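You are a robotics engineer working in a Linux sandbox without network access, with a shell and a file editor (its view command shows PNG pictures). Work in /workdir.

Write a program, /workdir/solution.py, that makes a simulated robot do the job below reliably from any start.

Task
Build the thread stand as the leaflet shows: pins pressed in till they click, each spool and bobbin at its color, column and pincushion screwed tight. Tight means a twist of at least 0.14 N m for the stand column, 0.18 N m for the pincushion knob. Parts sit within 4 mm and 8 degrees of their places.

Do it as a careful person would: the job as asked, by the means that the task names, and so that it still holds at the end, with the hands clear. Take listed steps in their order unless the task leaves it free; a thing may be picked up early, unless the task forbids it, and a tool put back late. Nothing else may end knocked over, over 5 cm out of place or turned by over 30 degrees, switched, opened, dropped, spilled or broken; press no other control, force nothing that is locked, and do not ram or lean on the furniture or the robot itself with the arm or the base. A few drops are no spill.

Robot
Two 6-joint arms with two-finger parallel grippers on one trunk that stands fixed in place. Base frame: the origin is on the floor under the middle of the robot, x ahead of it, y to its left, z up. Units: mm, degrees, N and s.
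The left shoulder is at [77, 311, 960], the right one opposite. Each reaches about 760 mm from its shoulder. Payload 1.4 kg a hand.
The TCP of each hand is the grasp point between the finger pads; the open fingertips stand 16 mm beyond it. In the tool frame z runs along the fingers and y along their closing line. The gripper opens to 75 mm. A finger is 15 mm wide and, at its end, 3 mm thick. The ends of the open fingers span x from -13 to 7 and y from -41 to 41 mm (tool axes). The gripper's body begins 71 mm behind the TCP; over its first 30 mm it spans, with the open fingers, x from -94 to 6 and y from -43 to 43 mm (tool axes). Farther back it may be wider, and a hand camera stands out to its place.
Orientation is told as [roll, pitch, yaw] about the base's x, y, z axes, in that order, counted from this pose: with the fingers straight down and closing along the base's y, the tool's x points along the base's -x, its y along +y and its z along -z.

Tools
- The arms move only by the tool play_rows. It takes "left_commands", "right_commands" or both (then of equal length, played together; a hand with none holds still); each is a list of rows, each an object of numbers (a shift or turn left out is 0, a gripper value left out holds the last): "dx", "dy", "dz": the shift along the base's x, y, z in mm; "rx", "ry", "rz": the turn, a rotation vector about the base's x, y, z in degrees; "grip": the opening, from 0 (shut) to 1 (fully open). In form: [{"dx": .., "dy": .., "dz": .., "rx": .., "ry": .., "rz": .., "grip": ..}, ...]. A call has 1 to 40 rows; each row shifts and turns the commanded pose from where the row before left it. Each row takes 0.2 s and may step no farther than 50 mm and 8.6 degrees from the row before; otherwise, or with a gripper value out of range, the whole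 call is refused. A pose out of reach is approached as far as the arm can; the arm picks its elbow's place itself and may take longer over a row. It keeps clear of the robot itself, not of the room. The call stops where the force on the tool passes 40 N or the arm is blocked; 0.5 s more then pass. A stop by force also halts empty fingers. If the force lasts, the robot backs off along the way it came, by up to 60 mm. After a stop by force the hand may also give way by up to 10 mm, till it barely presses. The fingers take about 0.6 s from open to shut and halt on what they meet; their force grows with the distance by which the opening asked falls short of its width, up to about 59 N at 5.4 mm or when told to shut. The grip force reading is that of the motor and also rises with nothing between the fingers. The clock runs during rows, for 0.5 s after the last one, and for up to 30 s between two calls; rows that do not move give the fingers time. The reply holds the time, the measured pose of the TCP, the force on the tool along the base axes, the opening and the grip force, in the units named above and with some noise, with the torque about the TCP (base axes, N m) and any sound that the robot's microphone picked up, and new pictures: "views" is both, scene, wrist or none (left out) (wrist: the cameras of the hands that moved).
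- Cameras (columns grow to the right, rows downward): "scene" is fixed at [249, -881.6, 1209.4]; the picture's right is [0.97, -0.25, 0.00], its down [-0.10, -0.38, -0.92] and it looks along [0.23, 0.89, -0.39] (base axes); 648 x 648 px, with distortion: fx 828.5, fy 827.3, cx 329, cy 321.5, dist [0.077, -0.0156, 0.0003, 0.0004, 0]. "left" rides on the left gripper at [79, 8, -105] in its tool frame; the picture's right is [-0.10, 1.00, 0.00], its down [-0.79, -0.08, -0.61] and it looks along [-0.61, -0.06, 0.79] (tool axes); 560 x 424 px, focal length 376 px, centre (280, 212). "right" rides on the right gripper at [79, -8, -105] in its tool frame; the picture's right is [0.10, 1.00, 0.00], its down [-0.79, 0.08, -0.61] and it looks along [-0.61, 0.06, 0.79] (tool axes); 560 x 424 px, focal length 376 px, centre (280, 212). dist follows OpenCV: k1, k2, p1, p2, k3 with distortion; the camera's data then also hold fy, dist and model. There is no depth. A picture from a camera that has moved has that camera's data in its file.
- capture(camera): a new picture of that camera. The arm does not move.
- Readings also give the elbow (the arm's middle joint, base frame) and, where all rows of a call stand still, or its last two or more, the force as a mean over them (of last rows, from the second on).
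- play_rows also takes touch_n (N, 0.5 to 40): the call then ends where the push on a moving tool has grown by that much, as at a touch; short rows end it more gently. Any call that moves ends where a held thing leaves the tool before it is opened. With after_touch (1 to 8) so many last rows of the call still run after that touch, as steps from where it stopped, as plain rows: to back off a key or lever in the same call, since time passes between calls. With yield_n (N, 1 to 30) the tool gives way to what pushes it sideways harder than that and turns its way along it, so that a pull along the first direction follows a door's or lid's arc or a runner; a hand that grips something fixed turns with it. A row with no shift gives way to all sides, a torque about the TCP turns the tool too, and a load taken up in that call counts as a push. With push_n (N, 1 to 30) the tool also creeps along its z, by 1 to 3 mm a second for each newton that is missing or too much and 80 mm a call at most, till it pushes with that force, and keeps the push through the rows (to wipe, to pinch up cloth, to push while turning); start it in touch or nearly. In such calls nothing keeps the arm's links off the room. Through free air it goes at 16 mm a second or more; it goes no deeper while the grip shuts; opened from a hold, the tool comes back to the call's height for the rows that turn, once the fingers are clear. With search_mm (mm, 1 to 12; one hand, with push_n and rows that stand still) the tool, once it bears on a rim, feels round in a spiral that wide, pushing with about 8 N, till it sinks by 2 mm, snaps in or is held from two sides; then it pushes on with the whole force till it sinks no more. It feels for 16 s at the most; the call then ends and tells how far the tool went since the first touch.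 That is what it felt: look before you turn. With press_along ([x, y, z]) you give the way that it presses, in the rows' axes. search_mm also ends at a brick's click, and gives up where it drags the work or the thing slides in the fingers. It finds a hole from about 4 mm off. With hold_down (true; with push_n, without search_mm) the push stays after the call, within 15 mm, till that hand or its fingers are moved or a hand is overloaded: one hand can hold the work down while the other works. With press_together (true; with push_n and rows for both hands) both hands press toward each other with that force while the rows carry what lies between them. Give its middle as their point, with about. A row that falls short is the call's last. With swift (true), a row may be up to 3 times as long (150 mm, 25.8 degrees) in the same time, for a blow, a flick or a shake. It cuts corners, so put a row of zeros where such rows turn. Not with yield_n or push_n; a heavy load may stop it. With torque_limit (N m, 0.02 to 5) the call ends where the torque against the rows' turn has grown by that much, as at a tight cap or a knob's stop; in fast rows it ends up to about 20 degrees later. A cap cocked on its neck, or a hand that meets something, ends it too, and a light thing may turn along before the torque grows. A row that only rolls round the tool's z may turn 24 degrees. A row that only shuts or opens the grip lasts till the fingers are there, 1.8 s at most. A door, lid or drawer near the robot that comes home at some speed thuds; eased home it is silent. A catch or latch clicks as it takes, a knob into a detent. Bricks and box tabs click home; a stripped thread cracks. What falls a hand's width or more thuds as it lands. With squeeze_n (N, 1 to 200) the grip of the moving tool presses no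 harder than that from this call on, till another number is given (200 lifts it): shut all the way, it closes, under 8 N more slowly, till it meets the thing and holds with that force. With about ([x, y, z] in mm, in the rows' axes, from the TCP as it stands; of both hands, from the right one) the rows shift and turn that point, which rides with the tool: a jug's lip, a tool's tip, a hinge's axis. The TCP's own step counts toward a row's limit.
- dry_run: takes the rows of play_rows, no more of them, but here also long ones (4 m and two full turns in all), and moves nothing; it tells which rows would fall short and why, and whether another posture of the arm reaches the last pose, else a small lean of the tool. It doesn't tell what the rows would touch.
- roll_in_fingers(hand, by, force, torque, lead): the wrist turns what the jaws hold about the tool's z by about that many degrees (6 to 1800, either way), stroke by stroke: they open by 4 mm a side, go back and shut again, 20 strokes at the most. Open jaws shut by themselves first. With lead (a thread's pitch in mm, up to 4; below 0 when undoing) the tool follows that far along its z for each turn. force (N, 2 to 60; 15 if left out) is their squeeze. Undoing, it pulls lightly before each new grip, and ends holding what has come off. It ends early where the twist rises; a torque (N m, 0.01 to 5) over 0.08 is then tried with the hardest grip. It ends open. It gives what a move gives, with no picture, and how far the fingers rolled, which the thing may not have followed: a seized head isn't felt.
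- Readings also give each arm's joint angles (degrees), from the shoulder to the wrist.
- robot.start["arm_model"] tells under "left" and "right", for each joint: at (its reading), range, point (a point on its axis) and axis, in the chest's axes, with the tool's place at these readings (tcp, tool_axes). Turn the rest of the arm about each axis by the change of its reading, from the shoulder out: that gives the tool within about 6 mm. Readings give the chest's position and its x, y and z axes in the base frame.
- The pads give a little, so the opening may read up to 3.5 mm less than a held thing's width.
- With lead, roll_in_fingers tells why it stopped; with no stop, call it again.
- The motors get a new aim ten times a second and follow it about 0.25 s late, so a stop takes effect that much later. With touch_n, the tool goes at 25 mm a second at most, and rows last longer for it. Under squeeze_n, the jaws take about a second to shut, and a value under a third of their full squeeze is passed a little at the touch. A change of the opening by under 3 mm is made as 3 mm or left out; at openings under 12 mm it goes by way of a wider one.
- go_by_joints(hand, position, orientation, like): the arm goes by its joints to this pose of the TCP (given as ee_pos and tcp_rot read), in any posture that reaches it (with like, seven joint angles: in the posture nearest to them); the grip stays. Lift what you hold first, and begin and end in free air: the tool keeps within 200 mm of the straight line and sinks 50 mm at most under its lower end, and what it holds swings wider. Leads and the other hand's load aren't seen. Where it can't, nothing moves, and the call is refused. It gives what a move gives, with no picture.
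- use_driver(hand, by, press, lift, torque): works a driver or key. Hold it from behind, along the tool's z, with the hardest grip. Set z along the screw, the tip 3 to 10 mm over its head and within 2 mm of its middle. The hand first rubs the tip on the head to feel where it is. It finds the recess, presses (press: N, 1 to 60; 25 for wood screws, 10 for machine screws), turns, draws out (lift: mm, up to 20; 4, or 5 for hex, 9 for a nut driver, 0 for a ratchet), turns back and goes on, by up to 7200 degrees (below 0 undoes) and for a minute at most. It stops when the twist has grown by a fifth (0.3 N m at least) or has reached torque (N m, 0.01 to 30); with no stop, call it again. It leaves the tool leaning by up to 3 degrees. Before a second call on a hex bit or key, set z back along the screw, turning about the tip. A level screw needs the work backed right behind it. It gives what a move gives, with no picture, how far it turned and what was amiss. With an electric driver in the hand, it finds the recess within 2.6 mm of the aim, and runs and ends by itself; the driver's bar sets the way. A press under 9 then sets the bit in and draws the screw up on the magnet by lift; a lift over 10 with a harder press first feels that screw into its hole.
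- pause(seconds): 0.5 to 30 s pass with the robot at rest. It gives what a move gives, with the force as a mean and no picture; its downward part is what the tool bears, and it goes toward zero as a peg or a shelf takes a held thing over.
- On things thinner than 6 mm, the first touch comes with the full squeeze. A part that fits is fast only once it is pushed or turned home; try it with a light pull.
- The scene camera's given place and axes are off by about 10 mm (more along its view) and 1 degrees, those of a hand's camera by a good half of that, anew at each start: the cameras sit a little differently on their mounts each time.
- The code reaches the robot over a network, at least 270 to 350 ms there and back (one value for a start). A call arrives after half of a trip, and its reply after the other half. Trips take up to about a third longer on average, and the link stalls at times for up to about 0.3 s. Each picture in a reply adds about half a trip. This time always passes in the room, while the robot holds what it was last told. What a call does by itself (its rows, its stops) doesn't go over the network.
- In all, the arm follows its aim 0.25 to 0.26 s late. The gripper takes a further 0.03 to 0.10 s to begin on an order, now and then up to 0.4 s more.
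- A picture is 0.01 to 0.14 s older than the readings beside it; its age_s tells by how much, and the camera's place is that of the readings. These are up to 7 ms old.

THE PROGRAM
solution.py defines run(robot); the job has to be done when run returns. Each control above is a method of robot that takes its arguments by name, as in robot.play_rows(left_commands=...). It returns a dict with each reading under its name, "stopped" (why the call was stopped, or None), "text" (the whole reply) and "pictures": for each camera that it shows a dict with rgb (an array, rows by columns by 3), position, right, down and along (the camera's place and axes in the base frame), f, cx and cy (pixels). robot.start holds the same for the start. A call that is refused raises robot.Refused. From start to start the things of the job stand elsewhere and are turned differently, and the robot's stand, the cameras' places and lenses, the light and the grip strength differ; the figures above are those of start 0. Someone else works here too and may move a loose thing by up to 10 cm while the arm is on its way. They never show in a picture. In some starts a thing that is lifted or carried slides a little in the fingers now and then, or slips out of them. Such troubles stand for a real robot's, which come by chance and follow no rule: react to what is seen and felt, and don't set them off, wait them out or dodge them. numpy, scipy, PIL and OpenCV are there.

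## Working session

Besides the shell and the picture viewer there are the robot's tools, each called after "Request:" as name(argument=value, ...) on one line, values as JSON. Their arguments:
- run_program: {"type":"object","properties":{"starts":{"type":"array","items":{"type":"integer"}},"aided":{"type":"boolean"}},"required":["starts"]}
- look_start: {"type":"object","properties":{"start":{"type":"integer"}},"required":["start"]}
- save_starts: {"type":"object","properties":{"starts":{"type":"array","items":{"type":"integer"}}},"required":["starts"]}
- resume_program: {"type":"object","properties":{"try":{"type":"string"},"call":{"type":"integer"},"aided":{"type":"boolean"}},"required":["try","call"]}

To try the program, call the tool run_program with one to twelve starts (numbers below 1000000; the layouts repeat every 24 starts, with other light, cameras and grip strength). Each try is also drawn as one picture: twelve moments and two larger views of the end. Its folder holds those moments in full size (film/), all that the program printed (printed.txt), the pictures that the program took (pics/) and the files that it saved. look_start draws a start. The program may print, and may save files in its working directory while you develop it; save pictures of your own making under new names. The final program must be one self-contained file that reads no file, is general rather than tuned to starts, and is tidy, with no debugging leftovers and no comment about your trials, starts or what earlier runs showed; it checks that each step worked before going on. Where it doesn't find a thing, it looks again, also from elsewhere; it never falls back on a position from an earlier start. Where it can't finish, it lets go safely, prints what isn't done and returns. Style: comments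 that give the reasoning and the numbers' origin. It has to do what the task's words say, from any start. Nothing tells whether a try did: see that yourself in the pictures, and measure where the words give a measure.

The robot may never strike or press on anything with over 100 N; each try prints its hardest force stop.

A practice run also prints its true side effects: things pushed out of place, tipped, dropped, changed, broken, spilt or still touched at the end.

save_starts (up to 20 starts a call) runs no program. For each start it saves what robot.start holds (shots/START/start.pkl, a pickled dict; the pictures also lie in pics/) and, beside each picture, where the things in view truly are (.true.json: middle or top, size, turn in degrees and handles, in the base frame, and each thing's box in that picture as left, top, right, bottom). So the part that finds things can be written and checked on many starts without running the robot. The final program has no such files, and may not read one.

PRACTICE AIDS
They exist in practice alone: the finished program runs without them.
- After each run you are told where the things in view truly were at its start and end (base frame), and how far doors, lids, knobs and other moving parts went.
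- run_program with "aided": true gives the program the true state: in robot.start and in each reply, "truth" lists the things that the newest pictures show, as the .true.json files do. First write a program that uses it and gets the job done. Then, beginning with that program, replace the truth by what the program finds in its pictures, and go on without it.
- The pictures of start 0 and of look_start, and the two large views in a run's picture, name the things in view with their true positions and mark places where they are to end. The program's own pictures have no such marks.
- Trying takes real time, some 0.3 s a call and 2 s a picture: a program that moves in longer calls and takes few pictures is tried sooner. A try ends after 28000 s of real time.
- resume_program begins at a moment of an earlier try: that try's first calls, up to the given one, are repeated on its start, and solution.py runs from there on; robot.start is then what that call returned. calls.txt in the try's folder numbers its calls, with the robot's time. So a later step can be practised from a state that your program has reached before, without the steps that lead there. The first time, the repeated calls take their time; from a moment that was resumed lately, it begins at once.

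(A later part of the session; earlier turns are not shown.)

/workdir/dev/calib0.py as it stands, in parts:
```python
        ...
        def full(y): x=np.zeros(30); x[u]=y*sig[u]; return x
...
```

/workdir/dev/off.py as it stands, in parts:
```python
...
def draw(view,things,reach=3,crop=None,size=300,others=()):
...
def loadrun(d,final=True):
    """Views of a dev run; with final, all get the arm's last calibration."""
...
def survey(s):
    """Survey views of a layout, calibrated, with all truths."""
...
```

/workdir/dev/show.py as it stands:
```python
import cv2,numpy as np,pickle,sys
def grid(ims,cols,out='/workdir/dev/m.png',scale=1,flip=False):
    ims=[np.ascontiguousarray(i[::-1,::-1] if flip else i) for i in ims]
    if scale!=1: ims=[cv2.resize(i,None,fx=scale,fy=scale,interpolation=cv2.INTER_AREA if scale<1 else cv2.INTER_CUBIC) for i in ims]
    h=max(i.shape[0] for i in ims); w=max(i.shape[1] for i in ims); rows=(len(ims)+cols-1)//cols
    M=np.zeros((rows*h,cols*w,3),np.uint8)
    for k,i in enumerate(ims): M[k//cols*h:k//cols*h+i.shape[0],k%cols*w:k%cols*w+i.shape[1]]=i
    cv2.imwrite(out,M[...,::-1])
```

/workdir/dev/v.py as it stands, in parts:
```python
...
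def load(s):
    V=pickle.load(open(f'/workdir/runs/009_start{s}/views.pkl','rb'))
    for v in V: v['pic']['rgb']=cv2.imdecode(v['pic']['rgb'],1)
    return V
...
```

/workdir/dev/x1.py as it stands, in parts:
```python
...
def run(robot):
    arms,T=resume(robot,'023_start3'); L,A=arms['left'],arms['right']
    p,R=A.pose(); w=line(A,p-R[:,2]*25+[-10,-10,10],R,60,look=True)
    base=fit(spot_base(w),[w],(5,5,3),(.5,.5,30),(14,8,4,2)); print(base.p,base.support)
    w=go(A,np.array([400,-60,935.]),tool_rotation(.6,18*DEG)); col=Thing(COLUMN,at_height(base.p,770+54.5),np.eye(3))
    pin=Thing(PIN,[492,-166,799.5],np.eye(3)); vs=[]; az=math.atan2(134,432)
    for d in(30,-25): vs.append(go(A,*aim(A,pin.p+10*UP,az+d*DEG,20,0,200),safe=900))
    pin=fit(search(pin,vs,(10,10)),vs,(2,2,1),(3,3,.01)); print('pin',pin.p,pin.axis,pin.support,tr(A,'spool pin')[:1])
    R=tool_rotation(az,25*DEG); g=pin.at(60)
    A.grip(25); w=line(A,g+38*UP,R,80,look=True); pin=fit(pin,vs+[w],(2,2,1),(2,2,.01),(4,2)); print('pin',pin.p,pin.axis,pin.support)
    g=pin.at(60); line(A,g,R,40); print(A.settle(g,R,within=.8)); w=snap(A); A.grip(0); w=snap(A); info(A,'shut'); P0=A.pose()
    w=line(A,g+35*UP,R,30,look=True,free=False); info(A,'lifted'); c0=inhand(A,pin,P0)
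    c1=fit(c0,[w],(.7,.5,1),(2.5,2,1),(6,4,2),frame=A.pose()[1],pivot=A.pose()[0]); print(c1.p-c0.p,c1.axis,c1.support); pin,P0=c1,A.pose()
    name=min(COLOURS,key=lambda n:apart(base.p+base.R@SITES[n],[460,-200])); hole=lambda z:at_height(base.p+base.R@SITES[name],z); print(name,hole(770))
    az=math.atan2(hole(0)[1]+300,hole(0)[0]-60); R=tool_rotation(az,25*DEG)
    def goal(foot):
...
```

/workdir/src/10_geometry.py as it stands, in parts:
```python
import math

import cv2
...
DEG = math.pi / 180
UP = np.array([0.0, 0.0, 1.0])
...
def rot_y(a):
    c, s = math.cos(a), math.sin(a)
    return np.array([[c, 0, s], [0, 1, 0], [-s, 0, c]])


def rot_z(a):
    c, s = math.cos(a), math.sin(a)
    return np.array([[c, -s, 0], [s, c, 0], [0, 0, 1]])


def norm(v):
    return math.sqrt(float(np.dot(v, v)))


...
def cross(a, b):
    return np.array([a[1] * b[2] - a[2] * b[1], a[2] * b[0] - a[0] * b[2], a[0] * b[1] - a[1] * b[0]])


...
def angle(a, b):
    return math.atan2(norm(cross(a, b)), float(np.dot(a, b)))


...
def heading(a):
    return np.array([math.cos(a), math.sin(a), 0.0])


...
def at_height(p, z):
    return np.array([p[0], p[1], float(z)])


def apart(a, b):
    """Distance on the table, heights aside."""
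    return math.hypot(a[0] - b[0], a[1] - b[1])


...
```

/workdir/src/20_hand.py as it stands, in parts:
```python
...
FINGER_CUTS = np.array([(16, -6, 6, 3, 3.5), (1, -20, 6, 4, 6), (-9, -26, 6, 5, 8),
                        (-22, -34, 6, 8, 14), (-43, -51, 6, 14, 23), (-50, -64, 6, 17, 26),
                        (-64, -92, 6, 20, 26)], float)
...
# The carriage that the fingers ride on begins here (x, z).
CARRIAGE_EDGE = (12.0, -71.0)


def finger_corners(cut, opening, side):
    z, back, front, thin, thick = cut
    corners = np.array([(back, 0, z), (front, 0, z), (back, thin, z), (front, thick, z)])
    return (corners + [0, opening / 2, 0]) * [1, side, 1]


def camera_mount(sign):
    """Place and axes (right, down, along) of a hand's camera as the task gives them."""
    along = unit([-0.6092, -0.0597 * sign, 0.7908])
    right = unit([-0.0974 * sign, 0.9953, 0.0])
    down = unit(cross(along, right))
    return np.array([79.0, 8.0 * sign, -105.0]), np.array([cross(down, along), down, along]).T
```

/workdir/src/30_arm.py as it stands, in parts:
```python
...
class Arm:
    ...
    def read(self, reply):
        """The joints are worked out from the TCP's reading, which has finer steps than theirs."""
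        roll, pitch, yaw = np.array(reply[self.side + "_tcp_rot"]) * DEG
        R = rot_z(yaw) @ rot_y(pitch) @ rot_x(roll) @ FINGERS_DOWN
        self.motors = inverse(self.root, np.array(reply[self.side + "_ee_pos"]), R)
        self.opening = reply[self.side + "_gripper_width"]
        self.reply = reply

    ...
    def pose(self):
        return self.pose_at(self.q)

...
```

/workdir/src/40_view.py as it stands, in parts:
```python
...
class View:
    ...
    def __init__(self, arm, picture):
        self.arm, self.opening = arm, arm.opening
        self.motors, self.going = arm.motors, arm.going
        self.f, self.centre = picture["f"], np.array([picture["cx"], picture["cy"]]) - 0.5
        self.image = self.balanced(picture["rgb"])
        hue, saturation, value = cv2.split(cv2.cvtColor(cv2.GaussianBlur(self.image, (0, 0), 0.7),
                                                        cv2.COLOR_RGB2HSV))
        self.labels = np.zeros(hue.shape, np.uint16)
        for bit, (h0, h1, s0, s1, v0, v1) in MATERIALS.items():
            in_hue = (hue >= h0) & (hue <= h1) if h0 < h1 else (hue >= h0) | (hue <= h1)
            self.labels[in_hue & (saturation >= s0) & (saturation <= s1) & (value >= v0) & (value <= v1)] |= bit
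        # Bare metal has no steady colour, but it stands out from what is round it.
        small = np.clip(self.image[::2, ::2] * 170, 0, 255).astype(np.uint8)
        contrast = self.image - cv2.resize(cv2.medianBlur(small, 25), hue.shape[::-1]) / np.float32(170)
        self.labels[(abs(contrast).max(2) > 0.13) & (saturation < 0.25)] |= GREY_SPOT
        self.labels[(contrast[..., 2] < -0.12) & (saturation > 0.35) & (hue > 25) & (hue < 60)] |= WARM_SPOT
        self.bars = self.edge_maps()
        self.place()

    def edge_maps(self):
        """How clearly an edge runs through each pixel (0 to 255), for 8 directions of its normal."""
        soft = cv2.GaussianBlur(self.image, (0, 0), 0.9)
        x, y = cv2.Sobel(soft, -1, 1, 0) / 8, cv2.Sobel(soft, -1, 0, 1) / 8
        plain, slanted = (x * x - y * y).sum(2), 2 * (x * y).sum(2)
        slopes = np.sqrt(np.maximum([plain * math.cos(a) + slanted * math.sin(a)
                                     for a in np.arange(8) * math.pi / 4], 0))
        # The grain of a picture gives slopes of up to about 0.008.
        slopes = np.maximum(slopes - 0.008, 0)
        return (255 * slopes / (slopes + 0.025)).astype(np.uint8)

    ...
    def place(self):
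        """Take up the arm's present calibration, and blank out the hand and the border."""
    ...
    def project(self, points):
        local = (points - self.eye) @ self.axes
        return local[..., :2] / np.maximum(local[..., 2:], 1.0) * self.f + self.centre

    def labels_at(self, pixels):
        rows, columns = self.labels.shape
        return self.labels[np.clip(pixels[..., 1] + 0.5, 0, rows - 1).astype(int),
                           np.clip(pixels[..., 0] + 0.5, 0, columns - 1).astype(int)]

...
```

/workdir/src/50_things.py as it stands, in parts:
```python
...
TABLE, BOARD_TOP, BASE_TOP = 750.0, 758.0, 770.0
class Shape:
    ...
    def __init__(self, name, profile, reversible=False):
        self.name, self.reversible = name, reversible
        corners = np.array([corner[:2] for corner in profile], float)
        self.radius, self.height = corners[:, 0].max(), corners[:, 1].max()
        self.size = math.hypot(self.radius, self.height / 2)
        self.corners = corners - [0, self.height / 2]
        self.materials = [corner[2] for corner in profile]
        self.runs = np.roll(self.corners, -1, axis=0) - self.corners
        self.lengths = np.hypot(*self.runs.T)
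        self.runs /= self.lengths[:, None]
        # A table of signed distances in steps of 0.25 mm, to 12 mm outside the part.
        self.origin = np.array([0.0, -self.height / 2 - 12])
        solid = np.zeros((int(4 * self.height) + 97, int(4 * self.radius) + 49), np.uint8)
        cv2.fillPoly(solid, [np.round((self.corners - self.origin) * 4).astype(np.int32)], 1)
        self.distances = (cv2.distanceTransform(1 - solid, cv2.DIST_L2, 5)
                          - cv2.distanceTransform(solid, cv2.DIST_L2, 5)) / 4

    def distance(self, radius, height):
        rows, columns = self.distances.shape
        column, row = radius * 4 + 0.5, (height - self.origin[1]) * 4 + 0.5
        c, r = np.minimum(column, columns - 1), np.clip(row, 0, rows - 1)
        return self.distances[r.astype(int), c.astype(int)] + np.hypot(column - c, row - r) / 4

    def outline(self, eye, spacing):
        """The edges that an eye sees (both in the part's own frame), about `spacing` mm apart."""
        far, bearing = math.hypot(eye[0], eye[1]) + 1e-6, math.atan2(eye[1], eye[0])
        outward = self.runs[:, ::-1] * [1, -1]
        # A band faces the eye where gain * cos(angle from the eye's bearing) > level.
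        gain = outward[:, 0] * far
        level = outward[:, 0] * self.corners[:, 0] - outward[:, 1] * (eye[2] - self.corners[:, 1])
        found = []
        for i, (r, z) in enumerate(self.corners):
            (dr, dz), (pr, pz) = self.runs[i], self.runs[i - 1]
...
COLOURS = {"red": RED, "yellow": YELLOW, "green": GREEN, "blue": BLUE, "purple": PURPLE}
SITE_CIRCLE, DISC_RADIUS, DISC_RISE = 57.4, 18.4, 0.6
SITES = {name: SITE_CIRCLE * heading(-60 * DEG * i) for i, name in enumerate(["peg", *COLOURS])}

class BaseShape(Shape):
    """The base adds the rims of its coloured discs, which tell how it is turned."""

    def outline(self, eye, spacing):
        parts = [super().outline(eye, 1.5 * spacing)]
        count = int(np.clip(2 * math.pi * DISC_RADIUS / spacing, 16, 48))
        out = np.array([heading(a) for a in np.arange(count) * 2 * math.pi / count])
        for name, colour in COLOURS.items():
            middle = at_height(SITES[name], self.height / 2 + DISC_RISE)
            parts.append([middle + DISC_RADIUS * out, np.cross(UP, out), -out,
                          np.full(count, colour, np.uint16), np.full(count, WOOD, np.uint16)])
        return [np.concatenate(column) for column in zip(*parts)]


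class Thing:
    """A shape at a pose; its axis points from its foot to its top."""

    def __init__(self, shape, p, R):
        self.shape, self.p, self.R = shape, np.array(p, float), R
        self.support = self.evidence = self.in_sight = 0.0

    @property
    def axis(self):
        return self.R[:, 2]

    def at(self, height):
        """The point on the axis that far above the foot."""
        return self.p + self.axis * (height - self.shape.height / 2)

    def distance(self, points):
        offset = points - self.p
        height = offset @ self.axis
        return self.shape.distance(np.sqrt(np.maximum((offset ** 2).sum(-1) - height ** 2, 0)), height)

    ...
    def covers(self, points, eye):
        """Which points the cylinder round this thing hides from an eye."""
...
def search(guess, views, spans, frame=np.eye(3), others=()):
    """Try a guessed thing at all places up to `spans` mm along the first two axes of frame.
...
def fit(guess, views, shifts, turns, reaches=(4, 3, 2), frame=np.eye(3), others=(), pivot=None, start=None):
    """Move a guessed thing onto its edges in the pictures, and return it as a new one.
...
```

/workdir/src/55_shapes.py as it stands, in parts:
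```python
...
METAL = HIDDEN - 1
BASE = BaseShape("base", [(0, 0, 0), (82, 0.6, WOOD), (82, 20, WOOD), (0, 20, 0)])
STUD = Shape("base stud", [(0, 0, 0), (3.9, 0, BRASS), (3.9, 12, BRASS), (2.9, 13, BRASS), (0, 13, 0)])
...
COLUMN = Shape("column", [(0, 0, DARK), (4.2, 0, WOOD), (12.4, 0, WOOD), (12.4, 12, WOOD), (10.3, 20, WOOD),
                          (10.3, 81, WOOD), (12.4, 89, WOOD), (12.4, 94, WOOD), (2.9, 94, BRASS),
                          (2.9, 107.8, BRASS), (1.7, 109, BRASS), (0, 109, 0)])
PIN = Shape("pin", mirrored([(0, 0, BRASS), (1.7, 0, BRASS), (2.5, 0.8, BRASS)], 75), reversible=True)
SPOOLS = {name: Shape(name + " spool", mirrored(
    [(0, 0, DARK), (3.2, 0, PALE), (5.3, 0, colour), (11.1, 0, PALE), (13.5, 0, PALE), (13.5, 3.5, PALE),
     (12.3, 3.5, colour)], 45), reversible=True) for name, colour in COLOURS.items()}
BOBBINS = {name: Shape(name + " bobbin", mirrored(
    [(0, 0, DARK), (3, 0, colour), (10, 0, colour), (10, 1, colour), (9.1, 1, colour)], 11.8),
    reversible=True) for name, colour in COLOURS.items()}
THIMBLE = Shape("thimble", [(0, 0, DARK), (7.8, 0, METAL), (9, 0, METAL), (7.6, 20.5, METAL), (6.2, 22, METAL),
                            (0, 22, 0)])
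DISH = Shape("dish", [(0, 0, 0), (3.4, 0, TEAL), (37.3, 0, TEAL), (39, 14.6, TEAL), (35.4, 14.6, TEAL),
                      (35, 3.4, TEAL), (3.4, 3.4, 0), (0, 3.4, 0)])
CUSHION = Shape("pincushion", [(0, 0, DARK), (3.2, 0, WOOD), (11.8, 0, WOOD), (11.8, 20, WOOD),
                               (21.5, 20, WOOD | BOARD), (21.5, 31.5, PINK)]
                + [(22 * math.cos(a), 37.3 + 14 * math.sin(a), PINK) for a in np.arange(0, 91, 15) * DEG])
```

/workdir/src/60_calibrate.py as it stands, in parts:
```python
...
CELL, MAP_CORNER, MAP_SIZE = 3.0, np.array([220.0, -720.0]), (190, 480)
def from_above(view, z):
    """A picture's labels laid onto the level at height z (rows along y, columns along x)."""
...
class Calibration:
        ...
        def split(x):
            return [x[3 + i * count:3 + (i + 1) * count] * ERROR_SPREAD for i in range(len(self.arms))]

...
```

View /workdir/dev/m.png

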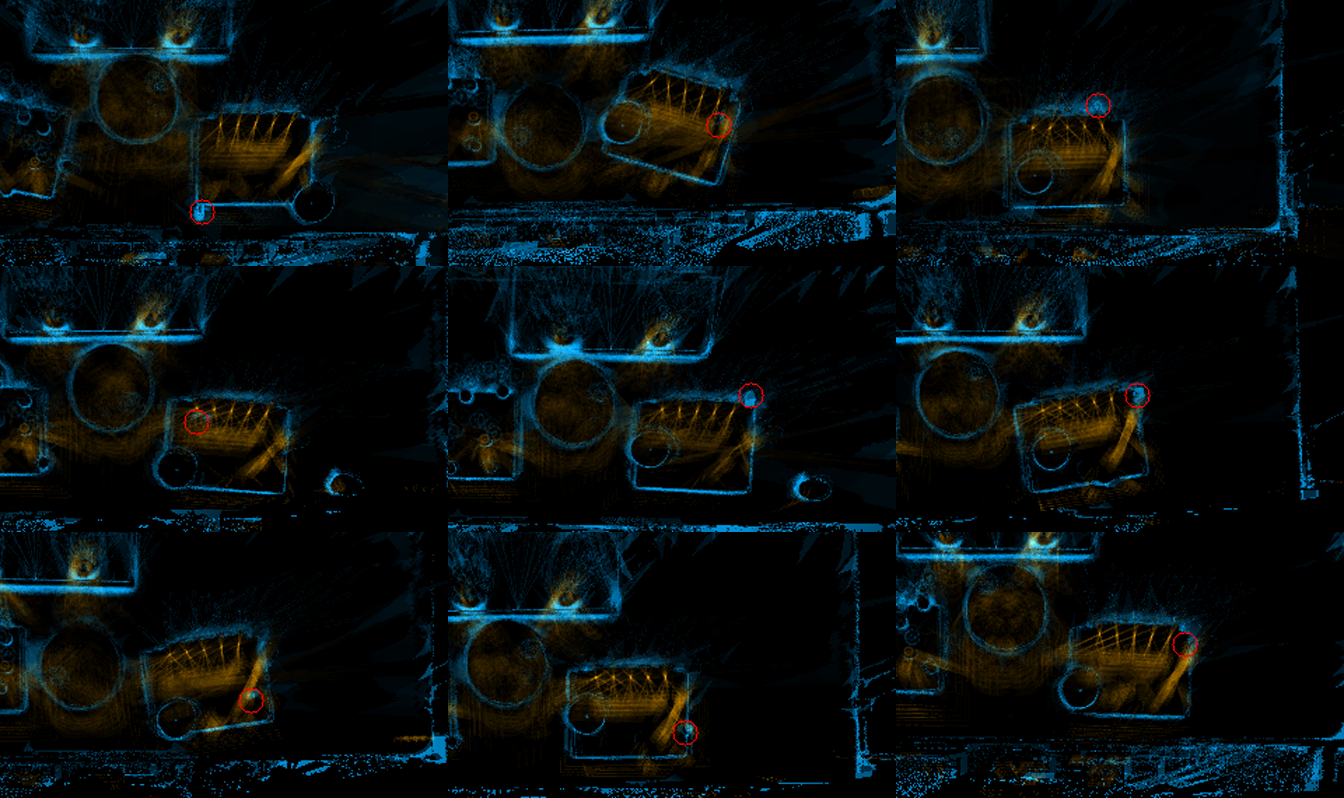

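```bash
cd /workdir/dev && cat > d2.py <<'E'
from off import *
ims=[]
for s in eval(sys.argv[1]):
    arms,views,base,T=survey(s); t=[t for t in T if t['name']=='thimble'][0]
    vs=[w for w in views if not w.labels_at(w.project(t['p']))&HIDDEN]; vs.sort(key=lambda w:norm(w.eye-t['p']))
    print(s,[int(norm(w.eye-t['p'])) for w in vs])
    ims+=[draw(w,[],crop=(t['p'],35),size=130) for w in (vs*3)[:5]]
grid(ims,10,flip=True)
E
python d2.py '[9,0,14,8,4,10,1,2,5,7,12,15]'
```

```text
9 [350, 369, 386, 439, 521]
0 [305, 380, 425, 475, 497, 554, 559, 564, 597, 910]
14 [330, 453, 493, 507, 545, 550, 563, 595, 596, 618, 655, 701]
8 [353, 369, 370, 374, 401, 417, 420, 447, 484, 523, 749]
4 [333, 416, 453, 455, 526, 577, 583, 598, 612, 982]
10 [356, 405, 464, 476, 502, 520, 597]
1 [342, 396, 408, 439, 448, 499, 585]
2 [357, 391, 394, 401]
5 [323, 398, 445, 520, 567, 572, 580, 628]
7 [302, 324, 343, 343, 425, 425, 443, 468, 502]
12 [278, 393, 426, 439, 478, 504, 508, 531, 546]
15 [325, 409, 450, 465, 534, 601, 614, 652, 710]
```

View /workdir/dev/m.png

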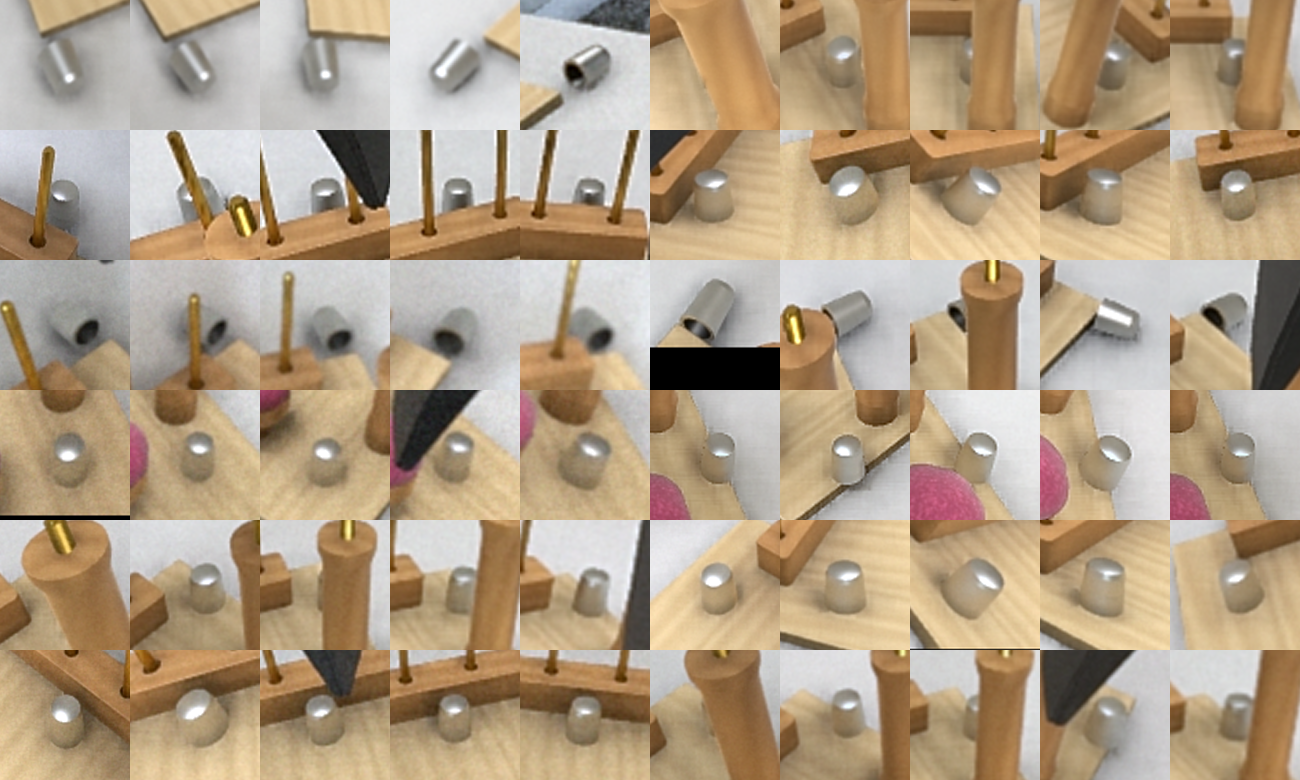

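```bash
cd /workdir && python - <<'E'
s=open('src/40_view.py').read()
old=s[s.index("        # Bare metal has no steady"):s.index("        self.bars = self.edge_maps()")]
s=s.replace(old,"        self.mark_spots(hue, saturation, value)\n")
s=s.replace("    def edge_maps(self):",'''    def mark_spots(self, hue, saturation, value):
        """Bare metal has no steady colour, but it stands out from what is round it."""
        small = np.clip(self.image[::2, ::2] * 170, 0, 255).astype(np.uint8)
        contrast = self.image - cv2.resize(cv2.medianBlur(small, 25), hue.shape[::-1]) / np.float32(170)
        grey = ((saturation < 0.12) & (value > 0.6)).astype(np.float32)
        table = (cv2.blur(grey * value, (61, 61)) + 0.05) / (cv2.blur(grey, (61, 61)) + 0.05)
        unlike_table = (abs(value - table) > 0.13) | (saturation > 0.1)
        self.labels[(abs(contrast).max(2) > 0.11) & (saturation < 0.25) & unlike_table] |= GREY_SPOT
        self.labels[(contrast[..., 2] < -0.12) & (saturation > 0.35) & (hue > 25) & (hue < 60)] |= WARM_SPOT

    def edge_maps(self):''')
open('src/40_view.py','w').write(s)
s=open('src/50_things.py').read()
s=s.replace('''    def outline(self, eye, spacing):
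        """The edges that an eye''','''    def rest_height(self, tilt):
        """How high the origin is when the shape touches the ground with its axis at this tilt."""
        return (self.corners[:, 0] * math.sin(tilt) - self.corners[:, 1] * math.cos(tilt)).max()

    def outline(self, eye, spacing):
        """The edges that an eye''')
open('src/50_things.py','w').write(s)
E
cat > src/70_table.py <<'E'


# ---------------------------------------------------------------------------
# Finding things. Pictures laid onto a level agree on a material only where it
# truly is at that height; shapes are then tried at such spots.
# ---------------------------------------------------------------------------

MAP_X, MAP_Y = np.meshgrid(*(corner + CELL * np.arange(size) for corner, size in zip(MAP_CORNER, MAP_SIZE)))
# The pins stand in a rack, with their feet 4 mm over its board.
RACK_FLOOR, RACK_TOP = 762.0, 778.0
# For each shape: the tilts (degrees) that it can rest at, its tell-tale material, and the
# levels at which that shows. A bobbin may also lean on a board's edge.
SIGNS = {DISH: ((0, 180), TEAL, (761,)), CUSHION: ((0, 64), PINK, (765, 778, 791)),
         COLUMN: ((0, 90), WOOD, (764, 800, 825, 845)), PIN: ((0, 90), WARM_SPOT, (800, 810, 820, 830)),
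         THIMBLE: ((0, 94, 180), GREY_SPOT, (759, 767, 775))}
SIGNS.update({SPOOLS[name]: ((0, 90), colour, (764, 772)) for name, colour in COLOURS.items()})
SIGNS.update({BOBBINS[name]: ((0, 35, 90), colour, (760,)) for name, colour in COLOURS.items()})


def votes(views, material, levels):
    """For each cell of the map, the share of the pictures that show a material; near ones count more."""
    hits, seen = 0.0, 0.25 * len(levels)
    for view in views:
        weight = np.minimum(1, 350 / np.sqrt((MAP_X - view.eye[0]) ** 2 + (MAP_Y - view.eye[1]) ** 2
                                             + (TABLE - view.eye[2]) ** 2)) ** 3
        for z in levels:
            labels = from_above(view, z)
            hits += weight * (labels & material > 0) * (labels & HIDDEN == 0)
            seen += weight * (labels & HIDDEN == 0)
    return (hits / seen).astype(np.float32)


def cell_of(points):
    """Row and column on the map."""
    cells = np.clip(np.round((points[..., :2] - MAP_CORNER) / CELL), 0, np.array(MAP_SIZE) - 1).astype(int)
    return cells[..., 1], cells[..., 0]


def resting(shape, place, ground, tilt=0.0, bearing=0.0):
    return Thing(shape, at_height(place, ground + shape.rest_height(tilt)), rot_z(bearing) @ rot_y(tilt))


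def merit(thing):
    """Edges found speak for a fit, and those that should be there but are not against it."""
    return thing.evidence - 0.3 * thing.in_sight


class Table:
    """What is known of the table: its top, the boards, and the things that are not in a hand."""

    def __init__(self, base, views):
        self.base, self.loose, self.rack = base, [], None
        self.level = np.full(MAP_X.shape, TABLE, np.float32)
        # A board is about 245 by 185 mm; wood of that colour elsewhere is far from the base.
        wood = (votes(views, BOARD, (BOARD_TOP,)) > 0.6).astype(np.uint8)
        wood[np.hypot(MAP_X - base.p[0], MAP_Y - base.p[1]) < BASE.radius + 9] = 0
        wood = cv2.morphologyEx(wood, cv2.MORPH_OPEN, np.ones((4, 4), np.uint8))
        for outline in cv2.findContours(wood, cv2.RETR_EXTERNAL, cv2.CHAIN_APPROX_NONE)[0]:
            if cv2.contourArea(outline) * CELL ** 2 > 15000:
                cv2.fillConvexPoly(self.level, np.round(cv2.boxPoints(cv2.minAreaRect(outline))).astype(np.int32),
                                   BOARD_TOP)
        self.top = self.find_top(views)

    def find_top(self, views):
        """The cells of the table top: the hull of the pale area that lies round the base."""
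        pale = (votes(views, PALE, (TABLE,)) > 0.8).astype(np.uint8)
        pale = cv2.morphologyEx(pale, cv2.MORPH_OPEN, np.ones((7, 7), np.uint8))
        pale[(self.level > TABLE) | (np.hypot(MAP_X - self.base.p[0], MAP_Y - self.base.p[1]) < 110)] = 1
        blobs = cv2.connectedComponents(cv2.dilate(pale, np.ones((3, 3), np.uint8)))[1]
        top = (blobs == blobs[cell_of(self.base.p)]).astype(np.uint8)
        cv2.drawContours(top, cv2.findContours(top, cv2.RETR_EXTERNAL, cv2.CHAIN_APPROX_NONE)[0], -1, 1, -1)
        return top > 0

    def things(self):
        return [self.base] + self.loose

    def grounds(self, place, within):
        """The heights of the ground near a place."""
        rows, columns = cell_of(place + within * np.array([UP] + [heading(a) for a in np.arange(8) * 45 * DEG]))
        return np.unique(self.level[rows, columns]).tolist()

    def spots(self, shape, views, count):
        """The places where the pictures most agree on a shape's material."""
        _, material, levels = SIGNS[shape]
        share = votes(views, material, levels) * self.top
        for thing in self.things():
            for z in levels:
                share[thing.distance(np.dstack([MAP_X, MAP_Y, np.full(MAP_X.shape, z)])) < 4] = 0
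        spread = max(shape.radius / 2, 2) / CELL
        score = cv2.GaussianBlur(share, (0, 0), spread) - 0.7 * cv2.GaussianBlur(share, (0, 0), 3 * spread)
        spots = []
        for _ in range(count):
            _, top, _, (column, row) = cv2.minMaxLoc(score)
            if top < 0.04:
                break
            spots.append(np.array([MAP_X[row, column], MAP_Y[row, column], np.mean(levels)]))
            cv2.circle(score, (column, row), int(max(shape.radius, 10) / CELL) + 2, 0, -1)
        return spots

    def sighted(self, p, views, count=6):
        """The nearest pictures in which nothing known hides a point."""
        clear = [view for view in views if not view.labels_at(view.project(p)) & HIDDEN
                 and not any(thing.covers(p[None], view.eye)[0] and thing.distance(p) > 3
                             for thing in self.things())]
        return sorted(clear, key=lambda view: norm(view.eye - p))[:count]

    def recognise(self, shape, spot, views):
        """The pose of a shape near a spot that best explains the pictures."""
        views = self.sighted(spot, views)
        if not views:
            return None
        others = [thing for thing in self.things() if apart(thing.p, spot) < 200]
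        guesses = []
        for tilt in np.array(SIGNS[shape][0]) * DEG:
            turns = 1 if math.sin(tilt) < 0.1 else 8 if shape.reversible and tilt > 80 * DEG else 16
            grounds = [RACK_FLOOR] if shape is PIN and tilt == 0 else self.grounds(spot, 15)
            tried = [search(resting(shape, spot, ground, tilt, k * 22.5 * DEG), views[:4],
                            (8 + 0.4 * shape.size,) * 2, others=others)
                     for ground in grounds for k in range(turns)]
            guesses += sorted(tried, key=lambda thing: -thing.evidence)[:3]
        fits = [fit(guess, views, (4, 4, 2.5), (9, 9, 12), (5, 4, 3, 2), others=others) for guess in guesses]
        return max(fits, key=merit)

    def find(self, shape, views, count=1):
        """Add up to `count` things of a shape that the pictures show and that are not known yet."""
        fits = [self.recognise(shape, spot, views) for spot in self.spots(shape, views, count + 4)]
        found = []
        for thing in sorted(filter(None, fits), key=merit, reverse=True):
            if len(found) < count and thing.support > 0.4 and all(
                    other.distance(thing.p) > 0.6 * shape.radius + 2 for other in self.things()):
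                self.loose.append(thing)
                found.append(thing)
        self.debug = fits
        return found
E
cat > dev/d3.py <<'E'
from off import *
TN={'spool':'embroidery spool','bobbin':'bobbin','dish':'notions dish','thimble':'thimble','pin':'spool pin','column':'stand column','pincushion':'pincushion knob'}
def tilt(t): 
    a=angle(t.axis,UP)/DEG; return min(a,180-a) if t.shape.reversible else a
ims=[]
for s in eval(sys.argv[1]):
    arms,views,base,T=survey(s); t0=time.time(); tb=Table(base,views); o=[]; sup=[]
    for sh in [DISH,COLUMN,CUSHION,*SPOOLS.values(),*BOBBINS.values(),PIN,THIMBLE]:
        n=5 if sh is PIN else 1; F=tb.find(sh,views,n)
        if len(F)<n: o.append(f'MISS {sh.name} {len(F)} '+' '.join('%d,%d:%.2f'%(*t.p[:2],t.support) for t in tb.debug if t))
        rest=[t for t in tb.debug if t and all(apart(t.p,f.p)>10 for f in F)]
        for t in F:
            tr=sorted([x for x in T if x['name']==TN[sh.name.split()[-1]]],key=lambda x:norm(x['p']-t.p))
            sup.append((t.support,sh.name))
            if tr and norm(tr[0]['p']-t.p)<25:
                e=t.p-tr[0]['p']; dt=tilt(t)-tr[0]['tilt']
                if norm(e)>4.5 or abs(dt)>8: o.append(f"{sh.name} e{e.round(0)} tilt {tilt(t):.0f}/{tr[0]['tilt']} s{t.support:.2f}")
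            elif sh not in(PIN,COLUMN,CUSHION) or tilt(t)>6 or t.support<.6: o.append(f'?{sh.name} {t.p.round(0)} t{tilt(t):.0f} s{t.support:.2f}')
            if rest and max(map(merit,rest))>.6*merit(t) and sh is not PIN: o.append(f'close {sh.name} {merit(t):.0f}/{max(map(merit,rest)):.0f}')
    print(s,'%.0fs'%(time.time()-t0),'min %.2f %s'%min(sup),'; '.join(o),flush=True)
    pickle.dump([(t.shape.name,t.p,t.R) for t in tb.loose],open(f'/workdir/dev/things{s}.pkl','wb'))
E
cd dev && (python d3.py 'LAYOUTS[::2]' > a.txt & python d3.py 'LAYOUTS[1::2]' > b.txt; wait; sort -n a.txt b.txt | cut -c1-420)
```

```text
0 27s min 0.42 pin column e[ 5. -2.  0.] tilt 0/0 s0.68; red spool e[-4.  4. -1.] tilt 1/0 s0.46; blue spool e[-5.  3. -0.] tilt 89/90 s0.58; green bobbin e[-4.  2. -1.] tilt 1/0 s0.72; MISS pin 2 590,-269:0.38 594,-216:0.36 562,-317:0.46 601,-234:0.42 570,-295:0.40 503,-362:0.28 755,-65:0.17 568,-300:0.40 745,129:0.21; ?pin [ 563. -317.  762.] t87 s0.46; ?thimble [ 322. -523.  761.] t90 s0.60; close thimble 39/42
1 29s min 0.41 pin ?pincushion [ 425. -246.  781.] t1 s0.56; MISS pin 4 530,-161:0.44 542,-250:0.45 546,-272:0.38 535,-198:0.41 524,-124:0.45 480,-301:0.56 451,-281:0.25 473,-295:0.29 321,-637:0.09; ?pin [ 543. -250.  752.] t87 s0.45; thimble e[-1. -2. -4.] tilt 171/0 s0.56; close thimble 50/39
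2 28s min 0.48 yellow spool ?pincushion [ 323. -217.  780.] t2 s0.57; ?pin [ 477. -191.  798.] t1 s0.59; thimble e[-1. -2. -4.] tilt 169/0 s0.60; close thimble 47/43
3 27s min 0.47 yellow spool blue spool e[-4.  3. -0.] tilt 1/0 s0.54; thimble e[ 2. -2. -3.] tilt 172/0 s0.64
4 26s min 0.40 pin ?pincushion [ 308. -539.  769.] t65 s0.53; red spool e[ 4.  2. -1.] tilt 1/0 s0.51; blue spool e[ 4.  2. -0.] tilt 1/0 s0.59; green bobbin e[ 4.  4. -1.] tilt 0/0 s0.78; ?pin [ 476. -333.  797.] t2 s0.41; ?pin [ 474. -370.  798.] t0 s0.40
5 28s min 0.45 pin blue spool e[ 5.  4. -1.] tilt 1/0 s0.53; red bobbin e[ 2.  3. -2.] tilt 1/0 s0.70; yellow bobbin e[ 4.  4. -1.] tilt 1/0 s0.68; green bobbin e[ 4.  5. -1.] tilt 1/0 s0.67; blue bobbin e[ 3.  4. -2.] tilt 1/0 s0.69; ?pin [ 552. -326.  761.] t86 s0.51; ?pin [ 498. -397.  752.] t89 s0.68; ?thimble [348. 560. 756.] t90 s0.72; close thimble 43/42
6 25s min 0.45 pin ?pin [ 512. -280.  798.] t0 s0.45; thimble e[-2. -1. -4.] tilt 171/0 s0.60
7 24s min 0.49 pin ?pincushion [ 377. -210.  780.] t4 s0.54; blue spool e[-4.  3.  0.] tilt 89/90 s0.57; green bobbin e[-4.  2. -1.] tilt 26/27 s0.57; ?pin [ 534. -230.  798.] t1 s0.55; ?pin [ 536. -267.  798.] t1 s0.52; ?thimble [ 299. -594.  758.] t83 s0.78; close thimble 28/47
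8 23s min 0.50 blue spool ?pincushion [ 318. -496.  769.] t84 s0.57; blue spool e[-2.  4. -3.] tilt 2/0 s0.50; green bobbin e[-5.  1. -1.] tilt 1/0 s0.57; ?pin [ 473. -333.  798.] t1 s0.56; ?pin [ 475. -295.  798.] t1 s0.56; ?thimble [643. 167. 755.] t87 s0.53
9 26s min 0.47 pin ?pincushion [ 434. -230.  781.] t1 s0.57; MISS pin 4 521,-234:0.56 513,-362:0.50 522,-309:0.47 521,-271:0.49 513,-362:0.50 449,-399:0.40 445,-394:0.60 450,-401:0.52 684,-141:0.17; ?pin [ 514. -362.  756.] t89 s0.50; close thimble 55/40
10 24s min 0.48 yellow spool dish e[ 5. -5. -2.] tilt 1/0 s0.69; red spool e[-8.  3. -1.] tilt 1/0 s0.52; yellow spool e[-5. -1. -1.] tilt 1/0 s0.48; green spool e[-5.  2. -2.] tilt 89/90 s0.55; blue spool e[-11.   4.   1.] tilt 1/0 s0.50; purple spool e[-6.  2. -1.] tilt 0/0 s0.55; red bobbin e[-7. -2. -3.] tilt 1/0 s0.68; yellow bobbin e[-8.  1. -1.] tilt 2/0 s0.66; green bobbin e[-9. -0. -1.] tilt 1/0 s0.63; blue 
11 26s min 0.50 yellow spool ?pincushion [ 327. -226.  780.] t3 s0.59; ?pin [ 479. -285.  797.] t0 s0.55; close thimble 37/50
12 29s min 0.44 pin MISS pin 3 519,-194:0.44 530,-119:0.36 534,-83:0.39 525,-156:0.44 516,-230:0.47 412,-201:0.31 439,-239:0.62 711,9:0.11 533,-82:0.40; ?pin [ 516. -231.  795.] t1 s0.47; ?pin [ 519. -194.  798.] t2 s0.44; ?thimble [297. 539. 756.] t83 s0.81; close thimble 35/34
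13 28s min 0.43 thimble ?pincushion [ 329. -248.  781.] t3 s0.57; ?pin [ 481. -209.  797.] t1 s0.57; ?thimble [643. -55. 757.] t99 s0.43; close thimble 24/20
14 29s min 0.44 pin red spool e[ 5.  1. -0.] tilt 1/0 s0.50; blue spool e[6. 2. 0.] tilt 1/0 s0.51; red bobbin e[ 3.  3. -2.] tilt 39/38 s0.72; yellow bobbin e[ 4.  3. -1.] tilt 0/0 s0.71; green bobbin e[ 5.  4. -1.] tilt 0/0 s0.67; blue bobbin e[ 4.  3. -1.] tilt 1/0 s0.66; ?pin [ 517. -166.  797.] t2 s0.52; ?pin [ 507. -182.  760.] t89 s0.59; pin e[-4. -1. -0.] tilt 0/0 s0.44; thimble e[-5. -2. -3.] tilt 171/0 s0.6
15 28s min 0.45 pin ?pincushion [ 433. -300.  781.] t3 s0.57; ?pin [ 574. -351.  757.] t87 s0.45; ?pin [ 506. -420.  760.] t87 s0.68; ?thimble [347. 569. 754.] t92 s0.62; close thimble 48/44
16 26s min 0.53 yellow spool dish e[-3.  3. -1.] tilt 12/12 s0.75; red spool e[ 5.  1. -1.] tilt 90/90 s0.55; blue spool e[6. 2. 0.] tilt 89/90 s0.57; red bobbin e[ 3.  3. -2.] tilt 1/0 s0.69; yellow bobbin e[ 4.  3. -1.] tilt 2/0 s0.68; green bobbin e[ 6.  5. -3.] tilt 1/0 s0.68; blue bobbin e[ 4.  3. -2.] tilt 1/0 s0.67; purple bobbin e[ 2.  4. -2.] tilt 1/0 s0.74; ?pin [ 482. -248.  797.] t0 s0.58; thimble e[-7. -
17 29s min 0.48 yellow spool red spool e[-1.  5. -2.] tilt 89/90 s0.54; blue spool e[-4.  4. -0.] tilt 1/0 s0.50; green bobbin e[-1.  5. -4.] tilt 1/0 s0.65; thimble e[ 2. -1. -4.] tilt 171/0 s0.64
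19 29s min 0.40 pin ?pincushion [ 415. -236.  782.] t0 s0.60; MISS pin 3 494,-215:0.40 479,-288:0.42 503,-179:0.38 487,-251:0.39 510,-143:0.40 624,-13:0.16 391,-277:0.21 433,-315:0.28 457,-288:0.31
20 31s min 0.42 pin ?pincushion [ 383. -203.  781.] t4 s0.54; MISS red spool 0 418,340:0.23 598,394:0.30 418,339:0.22 403,312:0.20 385,319:0.20; MISS pin 4 523,-194:0.53 526,-141:0.42 520,-67:0.48 523,-104:0.45 664,-134:0.20 529,-162:0.38 465,-239:0.45 341,-642:0.13 523,-104:0.45; ?pin [ 523. -194.  760.] t88 s0.53; ?thimble [ 683. -233.  761.] t69 s0.48
21 30s min 0.48 red spool ?pin [ 483. -327.  799.] t3 s0.58; ?pin [ 481. -289.  798.] t1 s0.57; close thimble 62/50
22 28s min 0.45 pin red spool e[ 5.  0. -1.] tilt 1/0 s0.51; blue spool e[ 6.  1. -1.] tilt 1/0 s0.52; yellow bobbin e[ 4.  1. -1.] tilt 1/0 s0.73; green bobbin e[ 6.  2. -2.] tilt 0/0 s0.78; ?pin [ 548. -199.  761.] t88 s0.60; pin e[-4. -2. -0.] tilt 1/0 s0.52; ?pin [ 558. -184.  799.] t0 s0.45; thimble e[-5. -0. -3.] tilt 172/0 s0.63; close thimble 74/47
23 29s min 0.54 red spool dish e[ 3. -4. -1.] tilt 7/7 s0.75; red spool e[-5.  1. -1.] tilt 1/0 s0.54; blue spool e[-7.  2. -0.] tilt 1/0 s0.60; purple spool e[-5.  1. -1.] tilt 0/0 s0.62; red bobbin e[-5. -2. -2.] tilt 1/0 s0.72; yellow bobbin e[-6. -0. -2.] tilt 1/0 s0.71; green bobbin e[-7. -1. -2.] tilt 0/0 s0.77; blue bobbin e[-6. -1. -2.] tilt 1/0 s0.71; pin e[ 4. -3. -1.] tilt 1/0 s0.70; pin e[ 6. -3. -2.] til
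```

```bash
cd /workdir/dev && cat > d4.py <<'E'
from off import *
arms,views=loadrun('015_start14')
G={}
for w in views:
    if isinstance(w.tag,tuple): G.setdefault((w.tag[0],tuple(np.round(w.tag[1]))),[]).append(w)
for k,v in G.items(): print(k,[int(norm(w.eye-k[1])) for w in v])
E
python d4.py
```

```text
('column', (np.float64(441.0), np.float64(-219.0), np.float64(850.0))) [222, 213, 213]
('cushion', (np.float64(383.0), np.float64(-210.0), np.float64(785.0))) [213, 234]
('dish', (np.float64(418.0), np.float64(-56.0), np.float64(765.0))) [213, 216]
('pin', (np.float64(520.0), np.float64(-51.0), np.float64(810.0))) [204, 215]
('thimble', (np.float64(565.0), np.float64(-191.0), np.float64(761.0))) [211]
('stud', (np.float64(536.0), np.float64(143.0), np.float64(778.0))) [204, 194]
('peg', (np.float64(543.0), np.float64(200.0), np.float64(778.0))) [204, 193]
('spool', (np.float64(473.0), np.float64(316.0), np.float64(780.0))) [213, 204]
('bobbin', (np.float64(434.0), np.float64(462.0), np.float64(764.0))) [203, 192]
('bobbin', (np.float64(416.0), np.float64(363.0), np.float64(761.0))) [198]
```

```bash
cd /workdir
python - <<'E'
s=open('/workdir/src/20_hand.py').read()
s=s.replace('''def camera_mount(sign):''','''def hand_corners(opening):
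    """The points of the hand that come lowest, however it leans."""
    fingers = [finger_corners(cut, opening, side) for cut in FINGER_CUTS for side in (-1, 1)]
    return np.vstack(fingers + [[(x, y, z) for x in (low[0], high[0]) for y in (low[1], high[1])
                                 for z in (low[2], high[2])] for low, high in HAND_BOXES[:2]])


def hand_distance(points, opening):
    """About how far points (tool frame) are from the hand; below 0 inside."""
    x, y, z = points.T
    depths, backs, _, _, thicknesses = FINGER_CUTS[::-1].T
    beyond = abs(y) - opening / 2
    # The factors allow for the slant of the finger's back and outer face.
    gaps = [np.array([np.maximum(0.75 * (np.interp(z, depths, backs) - x), x - 6),
                      np.maximum(-beyond, 0.92 * (beyond - np.interp(z, depths, thicknesses))),
                      np.maximum(z - 16, -70 - z)])]
    gaps += [np.maximum(low - points, points - high).T for low, high in HAND_BOXES]
    gaps = np.array(gaps)
    return (np.sqrt((np.maximum(gaps, 0) ** 2).sum(1)) + np.minimum(gaps.max(1), 0)).min(0)


def camera_mount(sign):''')
s=s.replace('''CARRIAGE_EDGE = (12.0, -71.0)
''','''CARRIAGE_EDGE = (12.0, -71.0)
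# Boxes round the body with the wrist, the camera (of either hand), and its bracket.
HAND_BOXES = np.array([[(-96, -46, -260), (12, 46, -69)], [(70, -22, -132), (98, 22, -101)],
                       [(0, -18, -130), (80, 18, -106)]], float)
''')
open('/workdir/src/20_hand.py','w').write(s)
E
python - <<'E'
import cv2
im=cv2.imread('/workdir/start0/pics/000_scene.png'); a=cv2.resize(im[0:130,50:200],None,fx=4,fy=4,interpolation=cv2.INTER_CUBIC)
import glob,numpy as np
b=[cv2.resize(cv2.imread(f'/workdir/shots/{s}/pics/000_scene.png'),(520,520)) for s in (3,10)]
cv2.imwrite('/workdir/dev/m.png',np.hstack([a]+b))
E
```

```text
(no output)
```

View /workdir/dev/m.png

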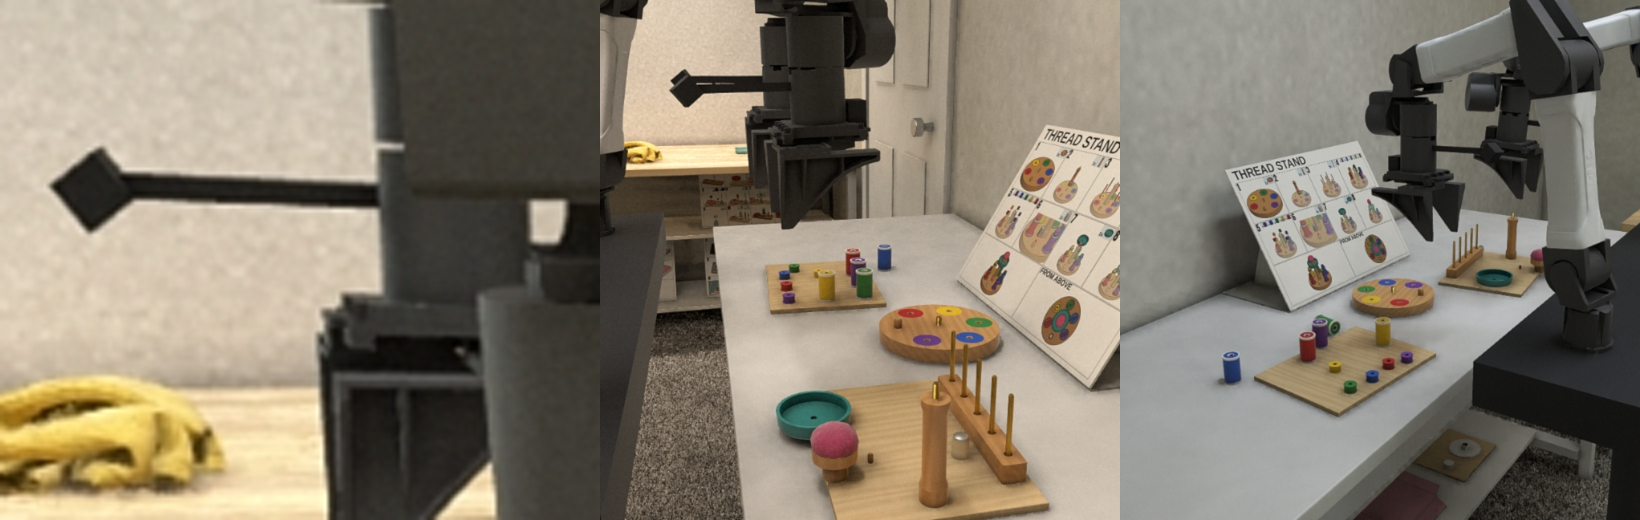

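```bash
cd /workdir && python - <<'E'
import json,numpy as np,pickle
st=pickle.load(open('shots/10/start.pkl','rb')); c=st['pictures']['scene']
def ray(u,v):
    u=(u-1120)*648/520; v=v*648/520
    return np.array(c['right'])*(u-c['cx'])/c['f']+np.array(c['down'])*(v-c['cy'])/c['f']+np.array(c['along'])
e=np.array(c['position']); print(e)
r=ray(1588,340); t=((np.array([60,300])-e[:2])@r[:2])/(r[:2]@r[:2]); b=e+t*r; print('arm foot',b)
for px in((1473,360),(1510,325),(1640,415)):
    r=ray(*px); print(e+r*(b[2]-e[2])/r[2])
E
```

```text
[-202.5 1173.1 1261.8]
arm foot [ 53.65702719 298.14299782 861.75273704]
[155.72580443 440.82946805 861.75273704]
[163.25435882 310.65323895 861.75273704]
[-58.10101929 458.57418482 861.75273704]
```

```bash
cd /workdir && python - <<'E'
s=open('src/20_hand.py').read()
s=s.replace('''# Boxes round the body with the wrist, the camera (of either hand), and its bracket.
HAND_BOXES = np.array([[(-96, -46, -260), (12, 46, -69)], [(70, -22, -132), (98, 22, -101)],
                       [(0, -18, -130), (80, 18, -106)]], float)
''','''# Boxes round the body, the wrist, the camera (of either hand) and its rod.
HAND_BOXES = np.array([[(-96, -46, -170), (12, 46, -69)], [(-118, -50, -270), (0, 50, -160)],
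                       [(72, -21, -133), (104, 21, -101)], [(-20, -15, -124), (80, 15, -106)]], float)
# The camera is a cube of 24 mm that leans within its box.
CAMERA_CORNERS = [(x, y, z) for x, z in ((71, -115), (90, -100), (105, -119)) for y in (-21, 21)]
''')
s=s.replace('''    return np.vstack(fingers + [[(x, y, z) for x in (low[0], high[0]) for y in (low[1], high[1])
                                 for z in (low[2], high[2])] for low, high in HAND_BOXES[:2]])''','''    return np.vstack(fingers + [list(itertools.product(*box.T)) for box in HAND_BOXES[:2]] + [CAMERA_CORNERS])''')
s=s.replace("def hand_corners(","@functools.lru_cache(None)\ndef hand_corners(")
open('src/20_hand.py','w').write(s)
s=open('src/10_geometry.py').read()
s=s.replace("import math\n","import functools\nimport itertools\nimport math\n",1)
open('src/10_geometry.py','w').write(s)

s=open('src/50_things.py').read()
s=s.replace('''        self.runs /= self.lengths[:, None]
''','''        self.runs /= self.lengths[:, None]
        # Points on the surface, about 3 mm apart.
        rings = [corner + run * way for corner, run, length in zip(self.corners[:-1], self.runs, self.lengths)
                 for way in np.arange(0, length, 3)]
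        self.surface = np.array([at_height(r * heading(a), z) for r, z in rings
                                 for a in np.linspace(0, 2 * math.pi, int(2 * r) + 1, endpoint=False)])
''')
old=s[s.index("class BaseShape(Shape):"):s.index("class Thing:")]
s=s.replace(old,'''class BaseShape(Shape):
    """The base adds the rims of its coloured discs, which tell how it is turned, and the
    parts that stand on it. These are upright things in its own frame."""

    def __init__(self, parts=()):
        super().__init__("base", [(0, 0, 0), (82, 0.6, WOOD), (82, 20, WOOD), (0, 20, 0)])
        self.parts = list(parts)

    def outline(self, eye, spacing):
        pieces = [(None, super().outline(eye, 1.5 * spacing))]
        count = int(np.clip(2 * math.pi * DISC_RADIUS / spacing, 16, 48))
        out = np.array([heading(a) for a in np.arange(count) * 2 * math.pi / count])
        for name, colour in COLOURS.items():
            middle = at_height(SITES[name], self.height / 2 + DISC_RISE)
            pieces.append((None, [middle + DISC_RADIUS * out, np.cross(UP, out), -out,
                                  np.full(count, colour, np.uint16), np.full(count, WOOD, np.uint16)]))
        for part in self.parts:
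            points, *rest = part.shape.outline(eye - part.p, spacing)
            pieces.append((part, [part.p + points, *rest]))
        columns = [np.concatenate(column) for column in zip(*(piece for _, piece in pieces))]
        owners = np.concatenate([np.full(len(piece[0]), id(owner)) for owner, piece in pieces])
        clear = np.ones(len(owners), bool)
        for part in self.parts:
            clear &= (owners == id(part)) | ~part.covers(columns[0], eye)
        return [column[clear] for column in columns]


''')
s=s.replace('''    def distance(self, points):
        offset''','''    def carried(self, p, R):
        """The thing after its frame has been put at a pose."""
        return Thing(self.shape, p + R @ self.p, R @ self.R)

    def relative(self, p, R):
        """The thing in the frame of a pose."""
        return Thing(self.shape, (self.p - p) @ R, R.T @ self.R)

    def surface(self):
        return self.p + self.shape.surface @ self.R.T

    def distance(self, points):
        offset''')
open('src/50_things.py','w').write(s)
s=open('src/55_shapes.py').read()
s=s.replace('BASE = BaseShape("base", [(0, 0, 0), (82, 0.6, WOOD), (82, 20, WOOD), (0, 20, 0)])','BASE = BaseShape()')
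open('src/55_shapes.py','w').write(s)
E
grep -n "def fit" -A12 src/50_things.py | head -5
```

```text
195:def fit(guess, views, shifts, turns, reaches=(4, 3, 2), frame=np.eye(3), others=(), pivot=None, start=None):
196-    """Move a guessed thing onto its edges in the pictures, and return it as a new one.
197-
198-    shifts (mm) and turns (degrees) say how far off the guess may be along and about the
199-    axes of frame, at the point pivot. The result's support is the share of its outline
```

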